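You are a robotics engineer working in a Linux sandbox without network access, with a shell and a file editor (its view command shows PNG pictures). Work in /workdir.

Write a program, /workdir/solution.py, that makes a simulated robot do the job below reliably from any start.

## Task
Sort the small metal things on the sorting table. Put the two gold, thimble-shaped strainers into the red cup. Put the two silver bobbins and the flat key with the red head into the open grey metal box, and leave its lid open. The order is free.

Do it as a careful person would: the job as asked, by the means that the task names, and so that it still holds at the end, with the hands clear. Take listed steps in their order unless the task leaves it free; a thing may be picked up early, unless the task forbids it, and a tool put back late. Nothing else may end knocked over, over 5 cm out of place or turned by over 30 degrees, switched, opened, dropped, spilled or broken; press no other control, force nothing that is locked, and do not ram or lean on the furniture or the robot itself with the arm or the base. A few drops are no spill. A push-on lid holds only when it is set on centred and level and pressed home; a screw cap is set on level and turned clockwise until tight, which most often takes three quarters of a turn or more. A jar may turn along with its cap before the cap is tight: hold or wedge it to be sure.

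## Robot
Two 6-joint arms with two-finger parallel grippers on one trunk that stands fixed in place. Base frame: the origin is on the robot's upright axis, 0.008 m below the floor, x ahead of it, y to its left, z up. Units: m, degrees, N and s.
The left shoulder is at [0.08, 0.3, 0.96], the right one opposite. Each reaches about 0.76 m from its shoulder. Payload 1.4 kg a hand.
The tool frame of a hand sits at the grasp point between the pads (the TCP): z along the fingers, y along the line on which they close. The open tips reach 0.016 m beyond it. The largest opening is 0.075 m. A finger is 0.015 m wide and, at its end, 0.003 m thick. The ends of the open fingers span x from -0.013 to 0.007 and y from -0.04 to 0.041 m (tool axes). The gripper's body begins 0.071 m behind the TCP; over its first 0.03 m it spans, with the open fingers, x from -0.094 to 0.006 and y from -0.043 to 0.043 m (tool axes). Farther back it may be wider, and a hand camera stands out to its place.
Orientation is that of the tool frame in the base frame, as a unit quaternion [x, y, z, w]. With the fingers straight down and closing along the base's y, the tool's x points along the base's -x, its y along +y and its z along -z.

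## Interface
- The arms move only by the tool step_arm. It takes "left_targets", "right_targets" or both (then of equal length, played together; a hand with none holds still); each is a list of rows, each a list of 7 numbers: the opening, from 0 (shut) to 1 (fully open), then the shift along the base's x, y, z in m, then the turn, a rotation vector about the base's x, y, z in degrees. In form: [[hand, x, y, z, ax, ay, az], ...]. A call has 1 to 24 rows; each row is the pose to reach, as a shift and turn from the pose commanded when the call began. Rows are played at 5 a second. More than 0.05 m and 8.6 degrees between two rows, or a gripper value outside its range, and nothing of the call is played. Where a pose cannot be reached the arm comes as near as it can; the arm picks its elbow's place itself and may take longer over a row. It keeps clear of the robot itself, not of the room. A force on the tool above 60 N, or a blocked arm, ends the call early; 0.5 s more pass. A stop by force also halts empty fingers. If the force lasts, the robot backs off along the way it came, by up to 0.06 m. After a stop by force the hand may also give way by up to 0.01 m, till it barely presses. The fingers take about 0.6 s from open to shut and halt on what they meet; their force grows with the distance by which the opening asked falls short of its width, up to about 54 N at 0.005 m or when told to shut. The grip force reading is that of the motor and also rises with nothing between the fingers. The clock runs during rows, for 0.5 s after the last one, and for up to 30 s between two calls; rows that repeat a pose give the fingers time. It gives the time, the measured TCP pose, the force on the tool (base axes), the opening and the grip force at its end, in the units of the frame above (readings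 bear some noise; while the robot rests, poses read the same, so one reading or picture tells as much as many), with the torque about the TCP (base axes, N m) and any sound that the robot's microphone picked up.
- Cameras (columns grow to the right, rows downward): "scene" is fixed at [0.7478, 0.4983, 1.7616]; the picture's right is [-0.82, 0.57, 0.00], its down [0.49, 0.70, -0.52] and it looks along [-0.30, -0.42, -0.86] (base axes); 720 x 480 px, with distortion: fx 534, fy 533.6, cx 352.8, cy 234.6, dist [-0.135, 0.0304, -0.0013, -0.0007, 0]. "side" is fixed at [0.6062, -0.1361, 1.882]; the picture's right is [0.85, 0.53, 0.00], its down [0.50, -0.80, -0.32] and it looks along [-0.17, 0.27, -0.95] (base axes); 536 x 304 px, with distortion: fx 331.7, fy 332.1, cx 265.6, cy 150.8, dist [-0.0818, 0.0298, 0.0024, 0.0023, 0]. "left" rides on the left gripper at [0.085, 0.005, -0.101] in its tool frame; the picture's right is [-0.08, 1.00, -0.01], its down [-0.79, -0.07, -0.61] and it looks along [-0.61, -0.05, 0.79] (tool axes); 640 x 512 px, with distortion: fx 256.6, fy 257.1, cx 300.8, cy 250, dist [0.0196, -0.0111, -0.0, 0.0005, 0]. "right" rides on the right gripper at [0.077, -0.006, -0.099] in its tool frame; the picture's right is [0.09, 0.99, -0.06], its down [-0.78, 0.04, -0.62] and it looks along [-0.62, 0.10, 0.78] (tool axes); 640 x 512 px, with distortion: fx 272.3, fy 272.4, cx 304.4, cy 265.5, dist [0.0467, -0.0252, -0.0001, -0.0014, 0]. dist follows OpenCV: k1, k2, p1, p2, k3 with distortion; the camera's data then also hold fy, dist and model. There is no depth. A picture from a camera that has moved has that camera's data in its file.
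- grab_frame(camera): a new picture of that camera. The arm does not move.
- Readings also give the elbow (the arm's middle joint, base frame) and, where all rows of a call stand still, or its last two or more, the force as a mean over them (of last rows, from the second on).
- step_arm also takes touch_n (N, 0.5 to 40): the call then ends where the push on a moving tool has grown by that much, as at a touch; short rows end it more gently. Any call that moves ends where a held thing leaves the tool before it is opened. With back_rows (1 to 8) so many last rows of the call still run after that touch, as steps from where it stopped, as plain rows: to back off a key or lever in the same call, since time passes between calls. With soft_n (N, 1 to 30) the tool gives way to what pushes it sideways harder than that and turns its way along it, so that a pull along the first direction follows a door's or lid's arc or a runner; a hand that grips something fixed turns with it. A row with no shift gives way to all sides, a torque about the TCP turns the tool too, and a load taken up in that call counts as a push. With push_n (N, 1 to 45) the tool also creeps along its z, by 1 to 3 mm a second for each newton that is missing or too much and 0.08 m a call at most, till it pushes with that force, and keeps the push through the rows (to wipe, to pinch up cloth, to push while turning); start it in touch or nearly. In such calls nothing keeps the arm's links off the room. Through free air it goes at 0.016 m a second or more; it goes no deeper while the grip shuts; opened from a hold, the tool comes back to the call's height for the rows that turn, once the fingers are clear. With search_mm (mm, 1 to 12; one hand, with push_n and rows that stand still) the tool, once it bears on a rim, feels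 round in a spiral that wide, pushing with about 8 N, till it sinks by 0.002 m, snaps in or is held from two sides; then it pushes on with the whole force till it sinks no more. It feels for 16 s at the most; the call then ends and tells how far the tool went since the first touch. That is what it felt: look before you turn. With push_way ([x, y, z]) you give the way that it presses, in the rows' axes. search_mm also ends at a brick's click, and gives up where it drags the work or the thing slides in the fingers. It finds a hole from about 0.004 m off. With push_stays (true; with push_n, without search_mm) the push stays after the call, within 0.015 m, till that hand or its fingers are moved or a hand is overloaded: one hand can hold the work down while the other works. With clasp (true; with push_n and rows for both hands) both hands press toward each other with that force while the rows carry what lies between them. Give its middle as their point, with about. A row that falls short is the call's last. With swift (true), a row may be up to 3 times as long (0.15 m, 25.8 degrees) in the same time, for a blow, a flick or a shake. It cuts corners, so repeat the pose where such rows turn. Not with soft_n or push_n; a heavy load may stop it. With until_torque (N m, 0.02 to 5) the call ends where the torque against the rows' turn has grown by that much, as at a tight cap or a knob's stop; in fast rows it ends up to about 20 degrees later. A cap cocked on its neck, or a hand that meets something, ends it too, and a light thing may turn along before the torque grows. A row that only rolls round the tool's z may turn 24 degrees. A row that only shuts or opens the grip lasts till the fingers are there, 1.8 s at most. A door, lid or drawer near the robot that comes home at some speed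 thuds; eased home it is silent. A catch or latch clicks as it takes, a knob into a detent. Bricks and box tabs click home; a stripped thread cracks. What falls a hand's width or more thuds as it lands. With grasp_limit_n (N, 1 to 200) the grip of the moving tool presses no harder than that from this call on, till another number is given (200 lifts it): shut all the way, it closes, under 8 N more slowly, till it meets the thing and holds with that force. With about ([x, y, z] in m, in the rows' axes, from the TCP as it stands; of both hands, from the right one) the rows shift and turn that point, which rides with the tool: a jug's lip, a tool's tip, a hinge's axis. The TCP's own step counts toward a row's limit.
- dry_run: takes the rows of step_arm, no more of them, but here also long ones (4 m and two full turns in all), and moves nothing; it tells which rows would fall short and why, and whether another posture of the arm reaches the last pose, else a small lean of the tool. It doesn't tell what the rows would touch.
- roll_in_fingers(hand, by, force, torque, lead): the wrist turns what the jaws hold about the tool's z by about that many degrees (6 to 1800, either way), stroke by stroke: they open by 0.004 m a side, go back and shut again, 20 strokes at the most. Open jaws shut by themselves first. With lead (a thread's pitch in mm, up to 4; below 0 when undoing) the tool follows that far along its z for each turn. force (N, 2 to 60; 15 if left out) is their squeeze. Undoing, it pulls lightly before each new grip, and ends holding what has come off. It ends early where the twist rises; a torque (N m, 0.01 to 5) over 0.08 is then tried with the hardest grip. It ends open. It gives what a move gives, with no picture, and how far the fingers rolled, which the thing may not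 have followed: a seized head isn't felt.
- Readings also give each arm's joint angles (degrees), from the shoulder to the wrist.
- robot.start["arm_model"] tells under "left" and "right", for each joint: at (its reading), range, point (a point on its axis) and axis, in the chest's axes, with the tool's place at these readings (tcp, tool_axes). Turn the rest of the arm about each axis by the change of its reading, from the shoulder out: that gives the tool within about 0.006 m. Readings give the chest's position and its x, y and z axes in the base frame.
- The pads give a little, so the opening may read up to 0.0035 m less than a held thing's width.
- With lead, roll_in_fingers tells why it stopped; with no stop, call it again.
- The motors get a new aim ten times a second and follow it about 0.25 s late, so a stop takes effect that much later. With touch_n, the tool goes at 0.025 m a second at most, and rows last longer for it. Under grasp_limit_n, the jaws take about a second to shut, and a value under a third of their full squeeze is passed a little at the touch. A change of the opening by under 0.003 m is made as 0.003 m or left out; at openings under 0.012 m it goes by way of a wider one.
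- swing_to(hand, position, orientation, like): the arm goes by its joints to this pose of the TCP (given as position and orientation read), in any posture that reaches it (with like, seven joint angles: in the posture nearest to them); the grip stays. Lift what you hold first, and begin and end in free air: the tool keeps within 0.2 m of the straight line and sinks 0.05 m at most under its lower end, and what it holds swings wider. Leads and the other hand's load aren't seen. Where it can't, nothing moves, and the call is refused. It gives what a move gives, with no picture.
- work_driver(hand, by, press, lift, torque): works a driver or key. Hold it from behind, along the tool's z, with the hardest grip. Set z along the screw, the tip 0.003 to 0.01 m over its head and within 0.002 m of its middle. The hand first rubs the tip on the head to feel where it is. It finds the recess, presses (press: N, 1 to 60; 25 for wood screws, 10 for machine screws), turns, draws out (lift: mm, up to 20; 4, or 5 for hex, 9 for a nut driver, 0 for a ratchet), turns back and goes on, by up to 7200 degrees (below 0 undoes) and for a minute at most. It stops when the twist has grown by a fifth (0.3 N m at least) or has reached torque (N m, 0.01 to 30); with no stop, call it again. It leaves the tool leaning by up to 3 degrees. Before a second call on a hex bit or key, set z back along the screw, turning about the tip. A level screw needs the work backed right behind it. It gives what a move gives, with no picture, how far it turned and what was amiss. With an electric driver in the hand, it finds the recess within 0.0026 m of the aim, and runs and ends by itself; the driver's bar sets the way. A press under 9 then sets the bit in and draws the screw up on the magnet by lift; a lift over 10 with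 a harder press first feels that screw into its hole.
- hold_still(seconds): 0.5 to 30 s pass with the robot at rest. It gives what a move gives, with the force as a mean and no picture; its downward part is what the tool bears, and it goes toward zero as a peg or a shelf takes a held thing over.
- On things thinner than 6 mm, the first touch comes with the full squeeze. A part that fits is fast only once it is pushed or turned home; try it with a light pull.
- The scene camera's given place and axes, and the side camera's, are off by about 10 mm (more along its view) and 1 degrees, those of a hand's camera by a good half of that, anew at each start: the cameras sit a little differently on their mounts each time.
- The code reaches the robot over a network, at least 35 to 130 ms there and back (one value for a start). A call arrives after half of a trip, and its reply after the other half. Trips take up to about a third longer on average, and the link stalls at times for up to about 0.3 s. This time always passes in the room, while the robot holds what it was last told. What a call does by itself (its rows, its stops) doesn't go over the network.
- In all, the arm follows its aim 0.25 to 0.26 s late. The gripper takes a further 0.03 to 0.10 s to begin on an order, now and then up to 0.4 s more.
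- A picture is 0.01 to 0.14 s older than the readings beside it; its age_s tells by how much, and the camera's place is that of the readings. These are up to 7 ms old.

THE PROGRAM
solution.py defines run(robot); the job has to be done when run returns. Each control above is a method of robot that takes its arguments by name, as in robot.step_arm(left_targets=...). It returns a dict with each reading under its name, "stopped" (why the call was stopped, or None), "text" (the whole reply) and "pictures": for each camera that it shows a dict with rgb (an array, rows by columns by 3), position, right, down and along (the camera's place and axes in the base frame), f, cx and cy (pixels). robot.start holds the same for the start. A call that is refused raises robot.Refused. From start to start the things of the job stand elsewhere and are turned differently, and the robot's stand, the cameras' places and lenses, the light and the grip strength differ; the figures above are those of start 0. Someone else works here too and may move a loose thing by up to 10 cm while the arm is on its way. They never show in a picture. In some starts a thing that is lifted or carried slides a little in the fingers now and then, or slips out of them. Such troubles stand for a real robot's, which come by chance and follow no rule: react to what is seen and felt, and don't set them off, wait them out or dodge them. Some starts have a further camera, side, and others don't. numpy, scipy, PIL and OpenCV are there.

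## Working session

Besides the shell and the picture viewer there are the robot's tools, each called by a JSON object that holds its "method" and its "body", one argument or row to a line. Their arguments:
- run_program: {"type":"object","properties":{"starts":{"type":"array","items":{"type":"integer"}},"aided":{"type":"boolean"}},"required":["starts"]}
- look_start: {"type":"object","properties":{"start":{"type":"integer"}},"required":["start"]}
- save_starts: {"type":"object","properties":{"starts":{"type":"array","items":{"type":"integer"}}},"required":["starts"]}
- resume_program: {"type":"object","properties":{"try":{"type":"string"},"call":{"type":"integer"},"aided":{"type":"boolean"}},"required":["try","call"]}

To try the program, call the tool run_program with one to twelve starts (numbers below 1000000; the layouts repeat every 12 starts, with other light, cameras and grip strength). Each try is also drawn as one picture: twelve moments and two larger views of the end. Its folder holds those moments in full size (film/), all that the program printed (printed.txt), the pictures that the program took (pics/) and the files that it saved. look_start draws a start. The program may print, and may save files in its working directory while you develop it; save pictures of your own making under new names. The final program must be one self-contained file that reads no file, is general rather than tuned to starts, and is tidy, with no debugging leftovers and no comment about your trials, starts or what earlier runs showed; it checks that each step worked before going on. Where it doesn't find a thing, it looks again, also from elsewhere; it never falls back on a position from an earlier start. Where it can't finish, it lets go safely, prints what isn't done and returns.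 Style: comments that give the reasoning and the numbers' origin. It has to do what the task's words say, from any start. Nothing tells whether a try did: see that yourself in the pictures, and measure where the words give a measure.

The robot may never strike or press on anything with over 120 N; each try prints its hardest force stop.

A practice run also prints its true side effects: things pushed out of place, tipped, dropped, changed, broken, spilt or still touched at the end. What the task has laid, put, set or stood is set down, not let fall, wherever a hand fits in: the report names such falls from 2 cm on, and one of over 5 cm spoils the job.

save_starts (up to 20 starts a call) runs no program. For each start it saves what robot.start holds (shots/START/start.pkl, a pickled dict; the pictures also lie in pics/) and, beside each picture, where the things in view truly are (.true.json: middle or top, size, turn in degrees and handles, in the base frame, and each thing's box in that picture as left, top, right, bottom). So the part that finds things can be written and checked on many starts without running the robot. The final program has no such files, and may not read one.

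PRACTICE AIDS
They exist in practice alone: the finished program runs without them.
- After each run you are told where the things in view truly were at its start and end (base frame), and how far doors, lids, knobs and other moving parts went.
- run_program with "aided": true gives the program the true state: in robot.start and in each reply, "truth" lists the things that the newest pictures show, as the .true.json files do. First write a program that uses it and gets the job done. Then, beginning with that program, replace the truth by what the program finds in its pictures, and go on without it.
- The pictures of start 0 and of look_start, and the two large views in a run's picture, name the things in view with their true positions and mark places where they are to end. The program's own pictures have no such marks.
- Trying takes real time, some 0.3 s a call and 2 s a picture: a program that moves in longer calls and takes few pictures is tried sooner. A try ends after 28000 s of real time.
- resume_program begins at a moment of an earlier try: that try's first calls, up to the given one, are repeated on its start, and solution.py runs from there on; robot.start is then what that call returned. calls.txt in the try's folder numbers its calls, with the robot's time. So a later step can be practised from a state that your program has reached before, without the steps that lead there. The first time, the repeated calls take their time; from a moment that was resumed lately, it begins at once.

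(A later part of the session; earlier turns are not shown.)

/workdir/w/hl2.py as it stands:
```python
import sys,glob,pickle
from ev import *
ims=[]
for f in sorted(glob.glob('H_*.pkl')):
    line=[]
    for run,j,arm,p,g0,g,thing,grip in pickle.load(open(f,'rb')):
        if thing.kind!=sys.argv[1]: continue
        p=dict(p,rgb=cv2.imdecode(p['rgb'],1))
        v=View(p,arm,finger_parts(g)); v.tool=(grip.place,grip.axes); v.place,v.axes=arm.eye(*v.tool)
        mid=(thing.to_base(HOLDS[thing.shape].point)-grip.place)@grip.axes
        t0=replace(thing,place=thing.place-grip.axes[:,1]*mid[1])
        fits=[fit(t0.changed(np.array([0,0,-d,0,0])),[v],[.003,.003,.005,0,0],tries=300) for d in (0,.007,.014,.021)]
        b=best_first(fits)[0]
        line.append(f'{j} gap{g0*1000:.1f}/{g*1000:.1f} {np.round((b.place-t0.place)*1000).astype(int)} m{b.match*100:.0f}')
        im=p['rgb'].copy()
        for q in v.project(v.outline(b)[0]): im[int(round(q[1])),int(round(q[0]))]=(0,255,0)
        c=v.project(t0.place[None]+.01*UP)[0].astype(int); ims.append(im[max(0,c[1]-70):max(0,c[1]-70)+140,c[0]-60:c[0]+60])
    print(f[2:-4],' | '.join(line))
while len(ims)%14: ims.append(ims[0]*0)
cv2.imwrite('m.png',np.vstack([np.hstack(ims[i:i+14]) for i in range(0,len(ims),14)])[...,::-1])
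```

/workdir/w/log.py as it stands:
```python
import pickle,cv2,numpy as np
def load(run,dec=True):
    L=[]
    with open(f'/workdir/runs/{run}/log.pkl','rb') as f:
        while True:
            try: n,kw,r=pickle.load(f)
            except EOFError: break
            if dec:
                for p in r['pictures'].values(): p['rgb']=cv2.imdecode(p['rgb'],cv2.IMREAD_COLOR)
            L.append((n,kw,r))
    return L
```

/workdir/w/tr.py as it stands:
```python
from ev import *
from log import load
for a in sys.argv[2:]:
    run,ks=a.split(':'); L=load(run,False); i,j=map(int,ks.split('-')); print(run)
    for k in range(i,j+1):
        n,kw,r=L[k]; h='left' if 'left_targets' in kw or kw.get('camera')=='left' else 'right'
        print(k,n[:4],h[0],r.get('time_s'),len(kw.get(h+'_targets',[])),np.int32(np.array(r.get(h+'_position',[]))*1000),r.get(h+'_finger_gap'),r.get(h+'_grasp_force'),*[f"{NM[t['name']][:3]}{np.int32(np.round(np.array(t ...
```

```bash
cd /workdir/w && python hl2.py bobbin | grep -o "gap[^|]*" | sed 's/\[/ /; s/\]/ /' | awk '{print $4}' | sort -n | uniq -c | tr '\n' ';'; python creep.py 009 010 013 018 019 022 2>&1 | cut -c1-200; python tr.py bobbin 022_start335:107-113 | cut -c1-120
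```

```text
      1 -8;      3 -5;     11 -4;     11 -3;      6 -2;      6 -1;      5 0;      2 1;      3 2;      2 3;      3 4;      3 6;      2 7;      1 8;strainer 80 creep mm pct [ 4.9  7.1 18.3]
    009_start36 63 [1.2 3.2 3.1 3.4 2.8] [19.1 19.1 18.9 18.9 18.9 18.9]
    009_start36 82 [0.9 3.4 4.  2.9 3.2] [19.5 19.5 19.5 19.5 19.5 19.5]
    009_start37 62 [1.8 8.1 8.3 6.4 6.4] [18.5 18.5 18.5 18.5 18.5 18.5]
    009_start37 79 [2.  5.3 3.3 2.  2.1 3.2] [20. 20. 20. 20. 20. 20. 20.]
    009_start38 98 [1.1 3.6 5.4 4.3 3.8 3.2] [19.3 19.3 19.3 19.3 19.3 19.3 19.3]
    009_start38 178 [1.  3.2 2.7 3.6 3.5] [20.2 20.2 20.2 20.2 20.2 20.2]
    009_start39 62 [1.1 8.8 7.  6.5 7.7 4.5 3.1 2.8] [19.9 19.9 19.9 19.9 19.9 19.9 19.9 19.9 19.9]
    009_start39 84 [0.1 4.8 6.3 9.3 7.1 7.6] [19.5 19.5 19.5 19.5 19.5 19.5 19.5]
    009_start40 62 [1.6 5.  6.8 4.1 3.7] [20.3 20.3 20.3 20.3 20.3 20.3]
    009_start40 80 [0.9 5.9 7.  1.1 1.6] [19.2 19.2 19.2 19.2 19.2 19.2]
    009_start41 62 [1.5 4.2 3.7 2.7 2.1] [19. 19. 19. 19. 19. 19.]
    009_start41 80 [0.8 5.1 4.3 4.5 4.8] [19.2 19.2 19.2 19.2 19.2 19.2]
    009_start42 61 [1.3 1.5 3.7 3.6 3.2 2.5] [18.2 18.2 18.2 18.2 18.2 18.2 18.2]
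    009_start42 79 [0.1 6.2 4.6 1.3 1.5] [18.5 18.5 18.5 18.5 18.5 18.5]
    009_start43 132 [1.7 3.5 4.8 2.9 2.3] [18.8 18.8 18.8 18.8 18.8 18.8]
    009_start43 151 [0.8 3.1 3.1 2.9 2.4 3.1 3.7] [19.1 19.1 19.1 19.1 19.1 19.1 19.1 19.1]
    009_start44 62 [1.1 5.8 6.1 5.8 5.9] [18.8 18.8 18.8 18.8 18.8 18.8]
    009_start44 80 [1.1 3.5 3.6 3.  3.1] [18.8 18.8 18.8 18.8 18.8 18.8]
    009_start45 96 [1.4 4.6 4.8 4.7 4.6 4.1] [19.2 18.9 18.9 18.9 18.9 18.9 18.9]
    009_start45 173 [0.7 4.4 4.5 4.8 4.3] [19.2 19.2 18.5 18.5 18.5 18.5]
    009_start46 62 [1.9 4.5 5.9 5.2 5.1] [18.4 18.4 18.4 18.4 18.4 18.4]
    009_start46 81 [1.9 5.  7.9 5.9 7.2 5.2 5. ] [19.2 19.2 19.2 19.2 19.2 19.2 19.2 19.2]
    009_start47 62 [0.9 2.3 2.1 1.2 1.4 1.3 1.4] [18.8 18.8 18.8 18.8 18.8 18.8 18.8 18.8]
    010_start48 151 [1.4 4.6 4.7 4.6 3.3] [18.9 18.6 18.6 18.6 18.6 18.6]
    010_start49 305 [ 1.2  8.7 10.9  5.7  6.1  6.7] [20.2 20.2 20.2 20.5 20.5 20.5 20.5]
    010_start49 324 [1.3 6.1 6.1 6.2 5.8 4.8] [18.6 18.2 18.2 18.2 18.2 17.9 17.9]
    010_start51 153 [1.5 4.  5.7 5.5 6.2 5.8] [18.6 18.2 18.2 18.2 18.2 18.2 18.2]
    010_start55 97 [1.9 6.3 6.3 4.8 5.3] [18.9 18.9 18.4 18.4 18.4 18.4]
    010_start58 61 [2.  5.2 6.3 7.1 9.4] [18.5 18.5 18.5 18.5 17.8 17.6]
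    013_start60 148 [1.4 4.  3.6 4.6 3.  3.1] [19.5 19.5 19.5 19.5 19.5 19.5 19.5]
    013_start62 335 [2.7 3.2 5.1 1.9 2.8] [20. 20. 20. 20. 20. 20.]
    013_start62 354 [ 0.8 17.1 18.3 17.9 19.2 14.5 13.1 12.6] [19.8 19.8 19.8 19.8 19.8 19.8 19.8 19.8 19.8]
    013_start65 118 [0.5 4.9 5.4 5.  5.5 5.3 1.2 0.9 0.4 0.9] [18.5 18.5 18.5 18.5 18.5 18.5 18.5 18.5 18.5 18.5 18.5]
    013_start65 158 [1.6 6.6 7.1 6.6 6.7 6.4 3.2 1.9 1.7 2.4] [18.5 18.5 18.5 18.5 18.5 18.5 18.5 18.5 18.5 18.5 18.5]
    013_start65 274 [1.4 4.9 5.5 5.  4.8 4.4 1.5 1.1 0.7 1.1] [18.2 18.2 18.2 18.2 18.2 18.2 18.2 18.2 18.2 18.2 18.2]
    013_start65 314 [1.6 6.3 6.2 6.5 6.7 6.6 6.8 7.1] [18.5 18.5 18.5 18.5 18.5 18.5 18.5 18.5 18.5]
    013_start66 90 [1.1 7.8 3.7 2.5 2.7 2.4] [19.2 19.2 19.2 19.2 19.2 19.2 19.2]
    013_start69 178 [ 0.6  3.3  1.9 41.4] [17.6 17.6 17.6 17.6  0. ]
    013_start71 90 [1.4 3.  4.1 3.8 3.4 2.1 2.8] [17.6 17.6 17.6 17.6 17.6 17.6 17.6 17.6]
    018_start306 62 [1.5 1.5 5.  1.9 1.8] [18.5 18.5 18.5 18.5 18.5 18.5]
    018_start306 79 [ 9.6 13.9 16.8 12.3 10.9] [19.2 17.8 17.8 17.8 17.8 17.8]
    018_start307 63 [1.1 3.6 2.8 1.8 2.9] [19. 19. 19. 19. 19. 19.]
    018_start307 82 [4.1 3.5 3.5 3.5 5.6 5.9 3.4] [18. 18. 18. 18. 18. 18. 18. 18.]
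    019_start204 63 [1.9 3.6 3.3 3.2 2.7 2.  1.6 2.9 2.1 1.2 0.5 2.3 0.4] [19.2 19.2 19.2 19.2 19.2 19.2 19.2 19.2 19.2 19.2 19.2 19.2 19.2 19.2]
    019_start204 125 [2.2 4.2 5.5 3.6 3.6 2.1 2.6] [18.9 18.9 18.9 18.9 18.9 18.9 18.9 18.9]
    019_start204 148 [2.9 1.6 4.9 4.8 5.6 3.9 5.4 4.  1.2 0.6 1.  1.1] [19.2 19.2 19.2 19.2 19.2 19.2 19.2 19.2 19.2 19.2 19.2 19.2 19.2]
    019_start204 190 [1.7 2.6 4.5 4.3 3.6 4.  4. ] [19.2 19.2 19.2 19.2 19.2 19.2 19.2 19.2]
    019_start209 62 [1.8 2.1 5.7 5.  2.8 3.8 4.7 5.  3.9 3.3 2.4 2.8 3.6] [18.8 18.8 18.4 18.4 18.4 18.4 18.4 18.4 18.4 18.4 18.4 18.4 18.4 18.4]
    019_start209 105 [1.7 1.6 2.8 5.6 4.4 4.4 5.2] [19.  19.  19.  19.  18.4 18.4 18.4 18.4]
    019_start209 125 [4.2 5.1 6.6 6.3 5.8 6.  8.4 8.6 7.2 6.8 7.3 6.4] [18.8 18.  18.  18.  18.  18.  18.  17.6 17.6 17.6 17.6 17.6 17.6]
    019_start209 188 [3.  3.9 4.1 2.8 3.7] [18.8 18.8 18.8 18.8 18.8 18.8]
    019_start306 62 [1.3 1.3 2.1 4.3 3.8 3.2 5.8 1.2 1.2 0.6 1.3 0.6] [19.2 19.2 19.2 19.2 19.2 19.2 19.2 19.2 19.2 19.2 19.2 19.2 19.2]
    019_start306 132 [4.1 0.5 0.5 4.  2.7 2.1 3.7] [30.1 30.1 30.1 30.1 30.1 30.1 30.1 30.1]
    019_start306 154 [1.5 1.  6.4 5.1 2.3 1.5 1.9 0.6 1.7 6.2 1.4 0.8 0.4 0.9] [19.9 19.9 19.9 19.9 19.6 19.6 19.6 19.6 19.6 19.6 19.6 19.6 19.6 19.6 19.6]
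    019_start306 198 [1.  3.7 7.7 5.7 4.9 2.5 2.5 1.9 2.1] [19.2 19.2 19.2 19.2 19.2 19.2 19.2 19.2 19.2 19.2]
    019_start307 128 [1.3 1.3 2.9 3.1 3.1 2.8 2.1 3.1] [19.4 19.4 19.4 19.4 19.4 19.4 19.4 19.4 19.4]
    019_start307 149 [5.6 5.6 5.7 7.1 6.9 6.5 6.9 6.9 6.2 1.5 0.5 1. ] [19. 19. 19. 19. 19. 19. 19. 19. 19. 19. 19. 19. 19.]
    019_start307 192 [5.1 5.2 5.5 5.3 7.  7.1 5.5 5.1] [18. 18. 18. 18. 18. 18. 18. 18. 18.]
    019_start310 62 [1.8 3.1 5.8 6.8 4.5 4.6 4.9 7.4 3.7 1.5 0.8 1.2 0.9] [18.7 18.7 18.7 18.7 18.7 18.7 18.7 18.7 18.7 18.7 18.7 18.7 18.7 18.7]
    019_start310 105 [0.9 3.3 5.  6.6 5.9 5.5 6.2] [18.7 18.7 18.7 18.7 18.7 18.7 18.7 18.7]
    019_start310 144 [2.3 2.2 6.2 6.8 6.7 5.4 4.2 7.4 4.6 3.1 2.  0.7 1.7] [19.4 19.4 19.4 19.4 19.4 19.4 19.4 19.4 19.4 19.4 19.4 19.4 19.4 19.4]
    019_start310 187 [3.1 2.1 5.7 6.5 5.5 4.8] [19.5 19.5 19.5 19.5 19.5 19.5 19.5]
    019_start311 81 [3.8 3.  3.2 2.4 2.5 1.5 0.9 1.2 2.4 2.  1.2 0.4 0.6] [16.6 16.3 16.3 16.3 16.3 16.3 16.3 16.3 16.3 16.3 16.3 16.3 16.3 16.3]
    019_start311 124 [1.6 2.5 2.3 2.5 2.2] [18.6 18.6 18.6 18.6 18.6 18.6]
    019_start311 143 [2.1 1.2 1.4 1.8 2.3 2.1 1.6 0.7 1.8 2.2 2.3 1.8 1.7 1.  0.8 0.7 2.2 2.  1.9 1.6 1.  1.7 0.5] [18.6 18.6 18.6 18.6 18.6 18.6 18.6 18.6 18.6 18.6 18.6 18.6 18.6 18.6 18.6 18.6 18.6
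    019_start311 196 [1.9 3.1 2.4 2.8 2.8 2.3 2.4 2.5 2.3 2.8 2.3 0.9 1.9 0.3 2.1] [18.9 18.9 18.9 18.9 18.9 18.9 18.9 18.9 18.9 18.9 18.9 18.9 18.6 18.6 18.6 18.6]
    022_start215 62 [1.5 2.1 3.1 3.2 1.5 1.6 1.3] [19. 19. 19. 19. 19. 19. 19. 19.]
    022_start215 84 [2.6 2.8 2.8 2.4 3. ] [20.1 20.1 20.1 20.1 20.1 20.1]
    022_start311 84 [2.1 2.4 2.1 2.4 2.4 1.9 1.2 1.4] [19.8 19.8 19.8 19.8 19.8 19.8 19.8 19.8 19.8]
    022_start318 62 [0.8 0.7 5.2 6.5 4.9 3.1] [19.5 19.5 19.5 19.5 19.5 19.5 19.5]
    022_start318 81 [1.6 4.6 6.2 7.4 4.7 3.7] [19. 19. 19. 19. 19. 19. 19.]
    022_start323 61 [1.7 2.3 2.9 3.2 0.8 2.1 1.5] [17.9 17.9 17.9 18.2 18.2 18.2 18.2 17.9]
    022_start323 82 [2.7 1.  0.6 1.6 1.6 2.5] [19. 19. 19. 19. 19. 19. 19.]
    022_start335 62 [0.6 2.8 4.1 4.5 4.6 3.5 4.3] [18.8 18.8 18.2 18.2 18.2 18.2 18.2 18.2]
    022_start335 83 [3.  2.9 2.1 3.1 2.4 2.  2.4 2. ] [19.4 19.4 19.4 19.4 19.4 19.4 19.4 19.2 19.4]
    022_start347 61 [1.2 0.9 2.3 3.6 3.6 1.6 2.8 2.5] [18.4 18.4 18.4 18.4 18.4 18.4 18.4 18.4 18.4]
    022_start347 84 [2.5 2.5 2.6 2.  2.7 1.8 1. ] [20.3 20.3 20.3 20.3 20.3 20.3 20.3 20.3]
bobbin 68 creep mm pct [ 3.9  8.3 15.4]
    009_start36 163 [0.9 4.7 4.8 5.1 4.9 4.8] [23.9 23.9 23.9 23.9 23.9 23.9 23.9]
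    009_start37 119 [0.9 2.2 1.2 1.  1.7 1.4] [23.7 23.7 23.7 23.7 23.7 23.7 23.7]
    009_start37 138 [1.5 3.1 3.3 3.  2.8] [23.7 23.7 23.7 23.7 23.7 23.7]
    009_start38 118 [ 1.1 11.7 12.5  5.2  4.4] [23.8 23.8 23.8 23.8 23.8 23.8]
    009_start38 159 [4.4 6.6 6.1 5.2 4.5] [23.9 23.9 23.9 23.9 23.9 23.9]
    009_start39 125 [1.  3.9 3.6 4.2 3. ] [23.9 23.9 23.9 23.9 23.9 23.9]
    009_start39 143 [ 1.2  0.7 11.6 11.5 12.2 10.3  9.8] [24.1 23.9 23.9 23.9 23.9 23.9 23.9 23.9]
    009_start40 182 [ 1.6 13.6 13.7  8.   6.6  7.   6.9] [23.7 23.7 23.6 23.6 23.6 23.6 23.6 23.6]
    009_start40 237 [7.6 8.8 8.1 5.2 5.  5.5] [23.2 23.2 23.2 23.2 23.2 23.2 23.2]
    009_start41 138 [2.5 8.2 8.6 7.5 7.8] [24. 24. 24. 24. 24. 24.]
    009_start42 98 [0.4 1.3 2.3 1.7 1.5] [24.1 24.1 24.1 24.1 24.1 24.1]
    009_start42 155 [2.4 6.9 7.4 7.3 6.9 7. ] [23.8 23.1 23.1 23.1 23.1 23.1 23.1]
    009_start43 194 [1.3 4.3 2.8 2.4 3.1] [24.1 24.1 24.1 24.1 24.1 24.1]
    009_start43 212 [1.  4.3 4.9 3.3 3.6] [23.8 23.8 23.8 23.8 23.8 23.8]
    009_start44 122 [1.1 2.7 2.3 2.3 0.7] [23.6 23.6 23.6 23.6 23.6 23.6]
    009_start44 140 [0.8 8.2 8.  8.3 8. ] [23.6 23.6 23.6 23.6 23.6 23.6]
    009_start45 116 [1.  6.8 7.1 3.8 3.4 3.6] [23.8 23.8 23.8 23.8 23.8 23.8 23.8]
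    009_start45 154 [3.6 2.9 3.5 4.5 5.3] [23.8 23.8 23.8 23.8 23.8 23.8]
    009_start46 101 [1.6 3.6 4.5 3.2 2.8 3. ] [24.1 24.1 24.1 24.1 24.1 24.1 24.1]
    009_start46 177 [5.5 2.6 2.4 3.3 3.9] [24. 24. 24. 24. 24. 24.]
    009_start47 104 [1.  0.8 2.1 3.3 3.5 3. ] [23.8 23.8 23.8 23.8 23.8 23.8 23.8]
    009_start47 143 [0.3 3.9 3.9 2.4 2.4] [23.8 23.8 23.8 23.8 23.8 23.8]
    010_start48 255 [2.4 1.6 1.1 2.9 2.2 2. ] [23.9 23.9 23.9 23.9 23.9 23.9 23.9]
    010_start49 266 [0.6 3.  1.6 1.6 1.2] [23.4 23.4 23.4 23.4 23.4 23.4]
    010_start49 284 [1.5 2.3 2.  2.5 2.6 2.6 2.6] [24. 24. 24. 24. 24. 24. 24. 24.]
    010_start51 219 [1.1 4.6 3.  2.5 2.7 2.9] [23.7 23.7 23.7 23.7 23.7 23.7 23.7]
    010_start52 206 [1.6 5.9 6.5 2.4 3. ] [23.6 23.6 23.6 23.6 23.6 23.6]
    010_start55 184 [1.3 3.9 3.7 2.1 1.6] [23.9 23.9 23.9 23.9 23.9 23.9]
    010_start58 255 [4.3 4.8 5.9 8.  7.1 7. ] [24.2 24.2 24.2 24.2 24.2 24.2 24.2]
    010_start58 274 [ 2.1 13.9 15.4 13.5  8.5  7.1  6.   6.5] [24.2 24.2 24.2 24.2 24.2 24.2 24.2 24.2 24.2]
    013_start60 219 [1.1 2.  2.9 3.6 3.3] [23.9 23.9 23.9 23.9 23.9 23.9]
    013_start62 279 [0.6 4.3 4.2 1.8 1.9] [24. 24. 24. 24. 24. 24.]
    013_start62 315 [ 3.8 11.7 12.1 11.2 12.  11.7] [24. 24. 24. 24. 24. 24. 24.]
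    013_start66 193 [1.3 5.  5.1 2.2 3.9] [24. 24. 24. 24. 24. 24.]
    013_start66 211 [1.3 2.2 2.5 1.4 2.2] [23.2 23.2 23.2 23.2 23.2 23.2]
    013_start69 288 [5.5 3.6 3.7 3.8 5.4 5.4 4.9] [24. 24. 24. 24. 24. 24. 24. 24.]
    013_start71 214 [0.5 4.4 3.8 3.8 4.  4.1] [23.5 23.5 23.5 23.5 23.5 23.5 23.5]
    018_start306 98 [2.5 0.6 0.7 0.8 1.2 0.9 0.6] [24.1 24.1 24.1 24.1 24.1 24.1 24.1 24.1]
    018_start306 142 [0.7 2.7 2.5 2.1 1.7 1.9 2.2 2.2] [24.1 24.1 24.1 24.1 24.1 24.1 24.1 24.1 24.1]
    018_start307 121 [0.7 3.8 3.9 3.3 2.5] [24.1 24.1 24.1 24.1 24.1 24.1]
    018_start307 140 [0.2 3.8 4.  2.8 1.7 1.8 2.9] [24.1 24.1 24.1 24.1 24.1 24.1 24.1 24.1]
    019_start204 253 [1.4 2.6 1.6 2.9 2.  1.5 1.3] [24.1 24.1 24.1 24.1 24.1 24.1 24.1 24.1]
    019_start209 227 [2.3 2.2 1.9 1.8 2.5] [23.6 23.6 23.6 23.6 23.6 23.6]
    019_start209 244 [2.4 6.1 5.7 4.6 5.2] [23.8 23.8 23.8 23.8 23.8 23.8]
    019_start306 222 [1.  2.2 2.1 2.6 2.  1.8 2. ] [24.1 24.1 24.1 24.1 24.1 24.1 24.1 24.1]
    019_start306 267 [1.6 3.4 3.  3.5 3.  4.2 3.4] [24.1 24.1 24.1 24.1 24.1 24.1 24.1 24.1]
    019_start307 235 [0.5 1.9 2.9 1.7 1.4] [24.1 24.1 24.1 24.1 24.1 24.1]
    019_start307 253 [1.3 4.1 3.7 1.7 3.7 3.1] [24.1 24.1 24.1 24.1 24.1 24.1 24.1]
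    019_start310 207 [2.9 4.9 5.9 4.6 3.1 3.  2.2 2.1] [24. 24. 24. 24. 24. 24. 24. 24. 24.]
    019_start310 249 [7.1 6.8 6.9 9.3 9.1 8.9 8.9] [23.7 23.7 23.7 23.7 23.7 23.7 23.7 23.7]
    019_start311 228 [3.  2.1 2.7 3.1 3.2 3.2] [23.4 23.  23.  23.  23.  23.  23. ]
    019_start311 296 [1.5 3.9 3.  4.2 2.9 3. ] [23.7 23.7 23.7 23.7 23.7 23.7 23.7]
    022_start215 144 [0.9 4.3 4.2 4.  3.9 3.7] [23.8 23.8 23.8 23.8 23.8 23.8 23.8]
    022_start311 172 [1.8 5.2 5.1 5.1 5.9 3.4 2.9] [23.7 23.7 23.7 23.7 23.7 23.7 23.7 23.7]
    022_start318 103 [2.1 0.5 1.3 1.  1.7 1.4] [24. 24. 24. 24. 24. 24. 24.]
    022_start318 146 [0.5 5.3 5.1 4.2 4.1] [24.2 24.2 24.2 24.2 24.2 24. ]
    022_start323 170 [0.5 5.4 4.9 4.5 4.3 4.6] [23.6 23.6 23.6 23.6 23.6 23.6 23.6]
    022_start335 174 [1.1 2.7 2.5 1.6 1.8] [23.8 23.8 23.8 23.8 23.6 23.6]
    022_start347 149 [0.9 3.  2.2 2.6 2.6 2.9] [23.8 23.8 23.8 23.8 23.8 23.8 23.8]
key 39 creep mm pct [ 4.7 12.1 17.5]
    009_start36 120 [1.9 2.5 2.6 4.2 2.3 2.3 4.1] [25.2 25.2 25.2 25.2 25.2 25.2 25.2 25.2]
    009_start37 101 [1.9 4.  4.1 3.9 3.5] [25.2 25.2 25.2 25.2 25.2 25.2]
    009_start38 138 [ 1.5  1.8 15.6 14.8 15.1 14.5 14.6] [25. 25. 25. 25. 25. 25. 25. 25.]
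    009_start39 106 [ 2.4  2.5 11.2  9.3  9.4  9.2  8.3] [25.2 25.2 25.2 25.2 25.2 25.2 25.2 25.2]
    009_start40 101 [ 2.4  3.3  4.6 13.6  4.2  2.6  2.8  2.6  2.3  2.2] [25.2 25.  25.  25.  25.  25.  25.  25.  25.  25.  25. ]
    009_start40 159 [ 2.6  2.9  4.1 15.5 15.9  9.6  9.   9.   8.4] [25.2 25.  25.  25.  25.  25.  25.  25.  25.  25. ]
    009_start41 102 [2.  6.1 7.6 8.9 8.8 9.3] [25.2 25.2 25.2 25.2 25.2 25.2 25.2]
    009_start42 137 [2.1 8.7 7.5 5.4 5.8 5.2] [25.1 25.1 25.1 25.1 25.1 25.1 25.1]
    009_start43 173 [1.9 1.9 3.6 3.7 3.7 2.9 3.6 3.7] [25.1 25.1 25.1 25.1 25.1 25.1 25.1 25.1 25.1]
    009_start44 101 [1.2 1.7 7.9 8.  8.3 7.9 7.7 8.6] [25.2 25.2 25.2 25.2 25.2 25.2 25.2 25.2 25.2]
    009_start45 136 [1.6 5.8 4.6 1.3 1.7 2. ] [25.2 25.2 25.2 25.2 25.2 25.2 25.2]
    009_start46 122 [ 1.1 10.6  1.7  1.5  1.6  1.7] [25.1 25.1 25.1 25.1 25.1 25.1 25.1]
    009_start46 160 [ 2.3 11.8 11.8 10.1  9.2] [25.2 25.2 25.2 25.2 25.2 25.2]
    009_start47 125 [0.9 4.7 2.5 1.  2.1 2. ] [25.2 25.2 25.2 25.2 25.2 25.2 25.2]
    010_start49 249 [1.5 3.2 3.  1.8 1.2] [25. 25. 25. 25. 25. 25.]
    010_start52 187 [ 1.9 17.5 17.  10.6  9.6  9.3] [25.2 25.2 25.2 25.2 25.2 25.2 25.2]
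    010_start55 163 [1.5 1.5 2.3 1.5 2.8 2.6 3.3 2.5] [25. 25. 25. 25. 25. 25. 25. 25. 25.]
    010_start58 235 [ 2.1 13.1 13.2 12.8 11.  10.9 11.3] [25.3 25.1 25.1 25.1 25.1 25.1 25.1 25.1]
    013_start62 296 [ 1.  16.9 17.  16.1 15.6 16.4] [25.3 25.3 25.3 25.3 25.3 25.3 25.3]
    013_start65 197 [2.  8.7 8.6 9.  8.7 9.6] [25.2 25.2 25.2 25.2 25.2 25.2 25.2]
    013_start66 171 [2.3 6.8 5.  3.4 3.8 3.6 2.4] [25.2 25.2 25.2 25.2 25.2 25.2 25.2 25.2]
    013_start69 269 [1.  4.8 5.8 5.7 7.8 8.2] [25.1 25.1 25.1 25.1 25.1 25.1 25.1]
    013_start71 196 [1.5 3.6 2.4 2.9 2.6 3.1] [25.1 25.1 25.1 25.1 25.1 25.1 25.1]
    018_start306 119 [2.4 2.3 8.1 7.5 6.9 6.5 6.2 5.6] [25.2 25.2 25.2 25.2 25.2 25.2 25.2 25.2 25.2]
    018_start307 103 [0.6 2.5 2.4 2.1 2.2] [25.2 25.2 25.2 25.2 25.2 25.2]
    019_start209 208 [3.9 7.8 6.1 6.9 9.1 8.2 8.9] [25.2 25.2 25.2 25.2 25.2 25.2 25.2 25.2]
    019_start306 246 [1.  1.6 7.4 5.4 5.8 5.1 5. ] [25.2 25.2 25.2 25.2 25.2 25.2 25.2 25.2]
    019_start307 216 [1.5 1.8 3.7 3.9 2.3 3.3] [25.2 25.2 25.2 25.2 25.2 25.2 25.2]
    019_start310 230 [ 6.4 10.1  9.  11.7 10.9 10.   9.8] [25.3 25.3 25.3 25.3 25.3 25.3 25.3 25.3]
    019_start311 248 [0.2 0.8 4.  3.1 2.  2.2 2.2 2.1] [25. 25. 25. 25. 25. 25. 25. 25. 25.]
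    022_start215 124 [1.4 0.7 3.7 3.3 3.2 2.8 2.3 2.1] [25.2 25.2 25.2 25.2 25.2 25.2 25.2 25.2 25.2]
    022_start311 135 [2.1 1.7 2.7 1.9 2.6 2.6 2.4] [25. 25. 25. 25. 25. 25. 25. 25.]
    022_start318 124 [1.8 2.4 6.8 6.6 4.8 4.6 4.5] [25.3 25.1 25.1 25.  25.  25.  25.  25. ]
    022_start323 131 [1.6 1.4 2.6 1.3 4.  2.8 2.5 2.8] [25.1 25.1 25.1 25.1 25.1 25.1 25.1 25.1 25.1]
    022_start335 157 [1.4 4.3 3.4 4.4 4.4] [25.1 25.1 25.1 25.1 25.1 25.1]
    022_start347 130 [1.  0.8 3.9 3.9 2.9 3.2 3.7] [25. 25. 25. 25. 25. 25. 25. 25.]
022_start335
107 step l 192.6 5 [505 235 887] 0.0469 0.1 bob[594 -16 873]157 bob[514 231 869]68
108 step l 195.0 3 [505 235 888] 0.0232 17.1 bob[594 -16 873]157 bob[516 231 869]57
109 step l 196.9 6 [504 235 955] 0.0232 17.3 bob[594 -16 873]157 bob[514 232 936]57
110 step l 199.3 9 [621 177 968] 0.0232 17.0 bob[594 -16 873]157 bob[633 174 950]67
111 grab l None 0 [] None None bob[594 -16 873]157 bob[633 174 950]67
112 step l 201.1 4 [620 178 949] 0.0232 17.0 bob[594 -16 873]157 bob[631 176 930]67
113 step l 203.5 8 [621 179 926] 0.0 0.0 bob[594 -16 873]157 bob[598 179 879]77
```

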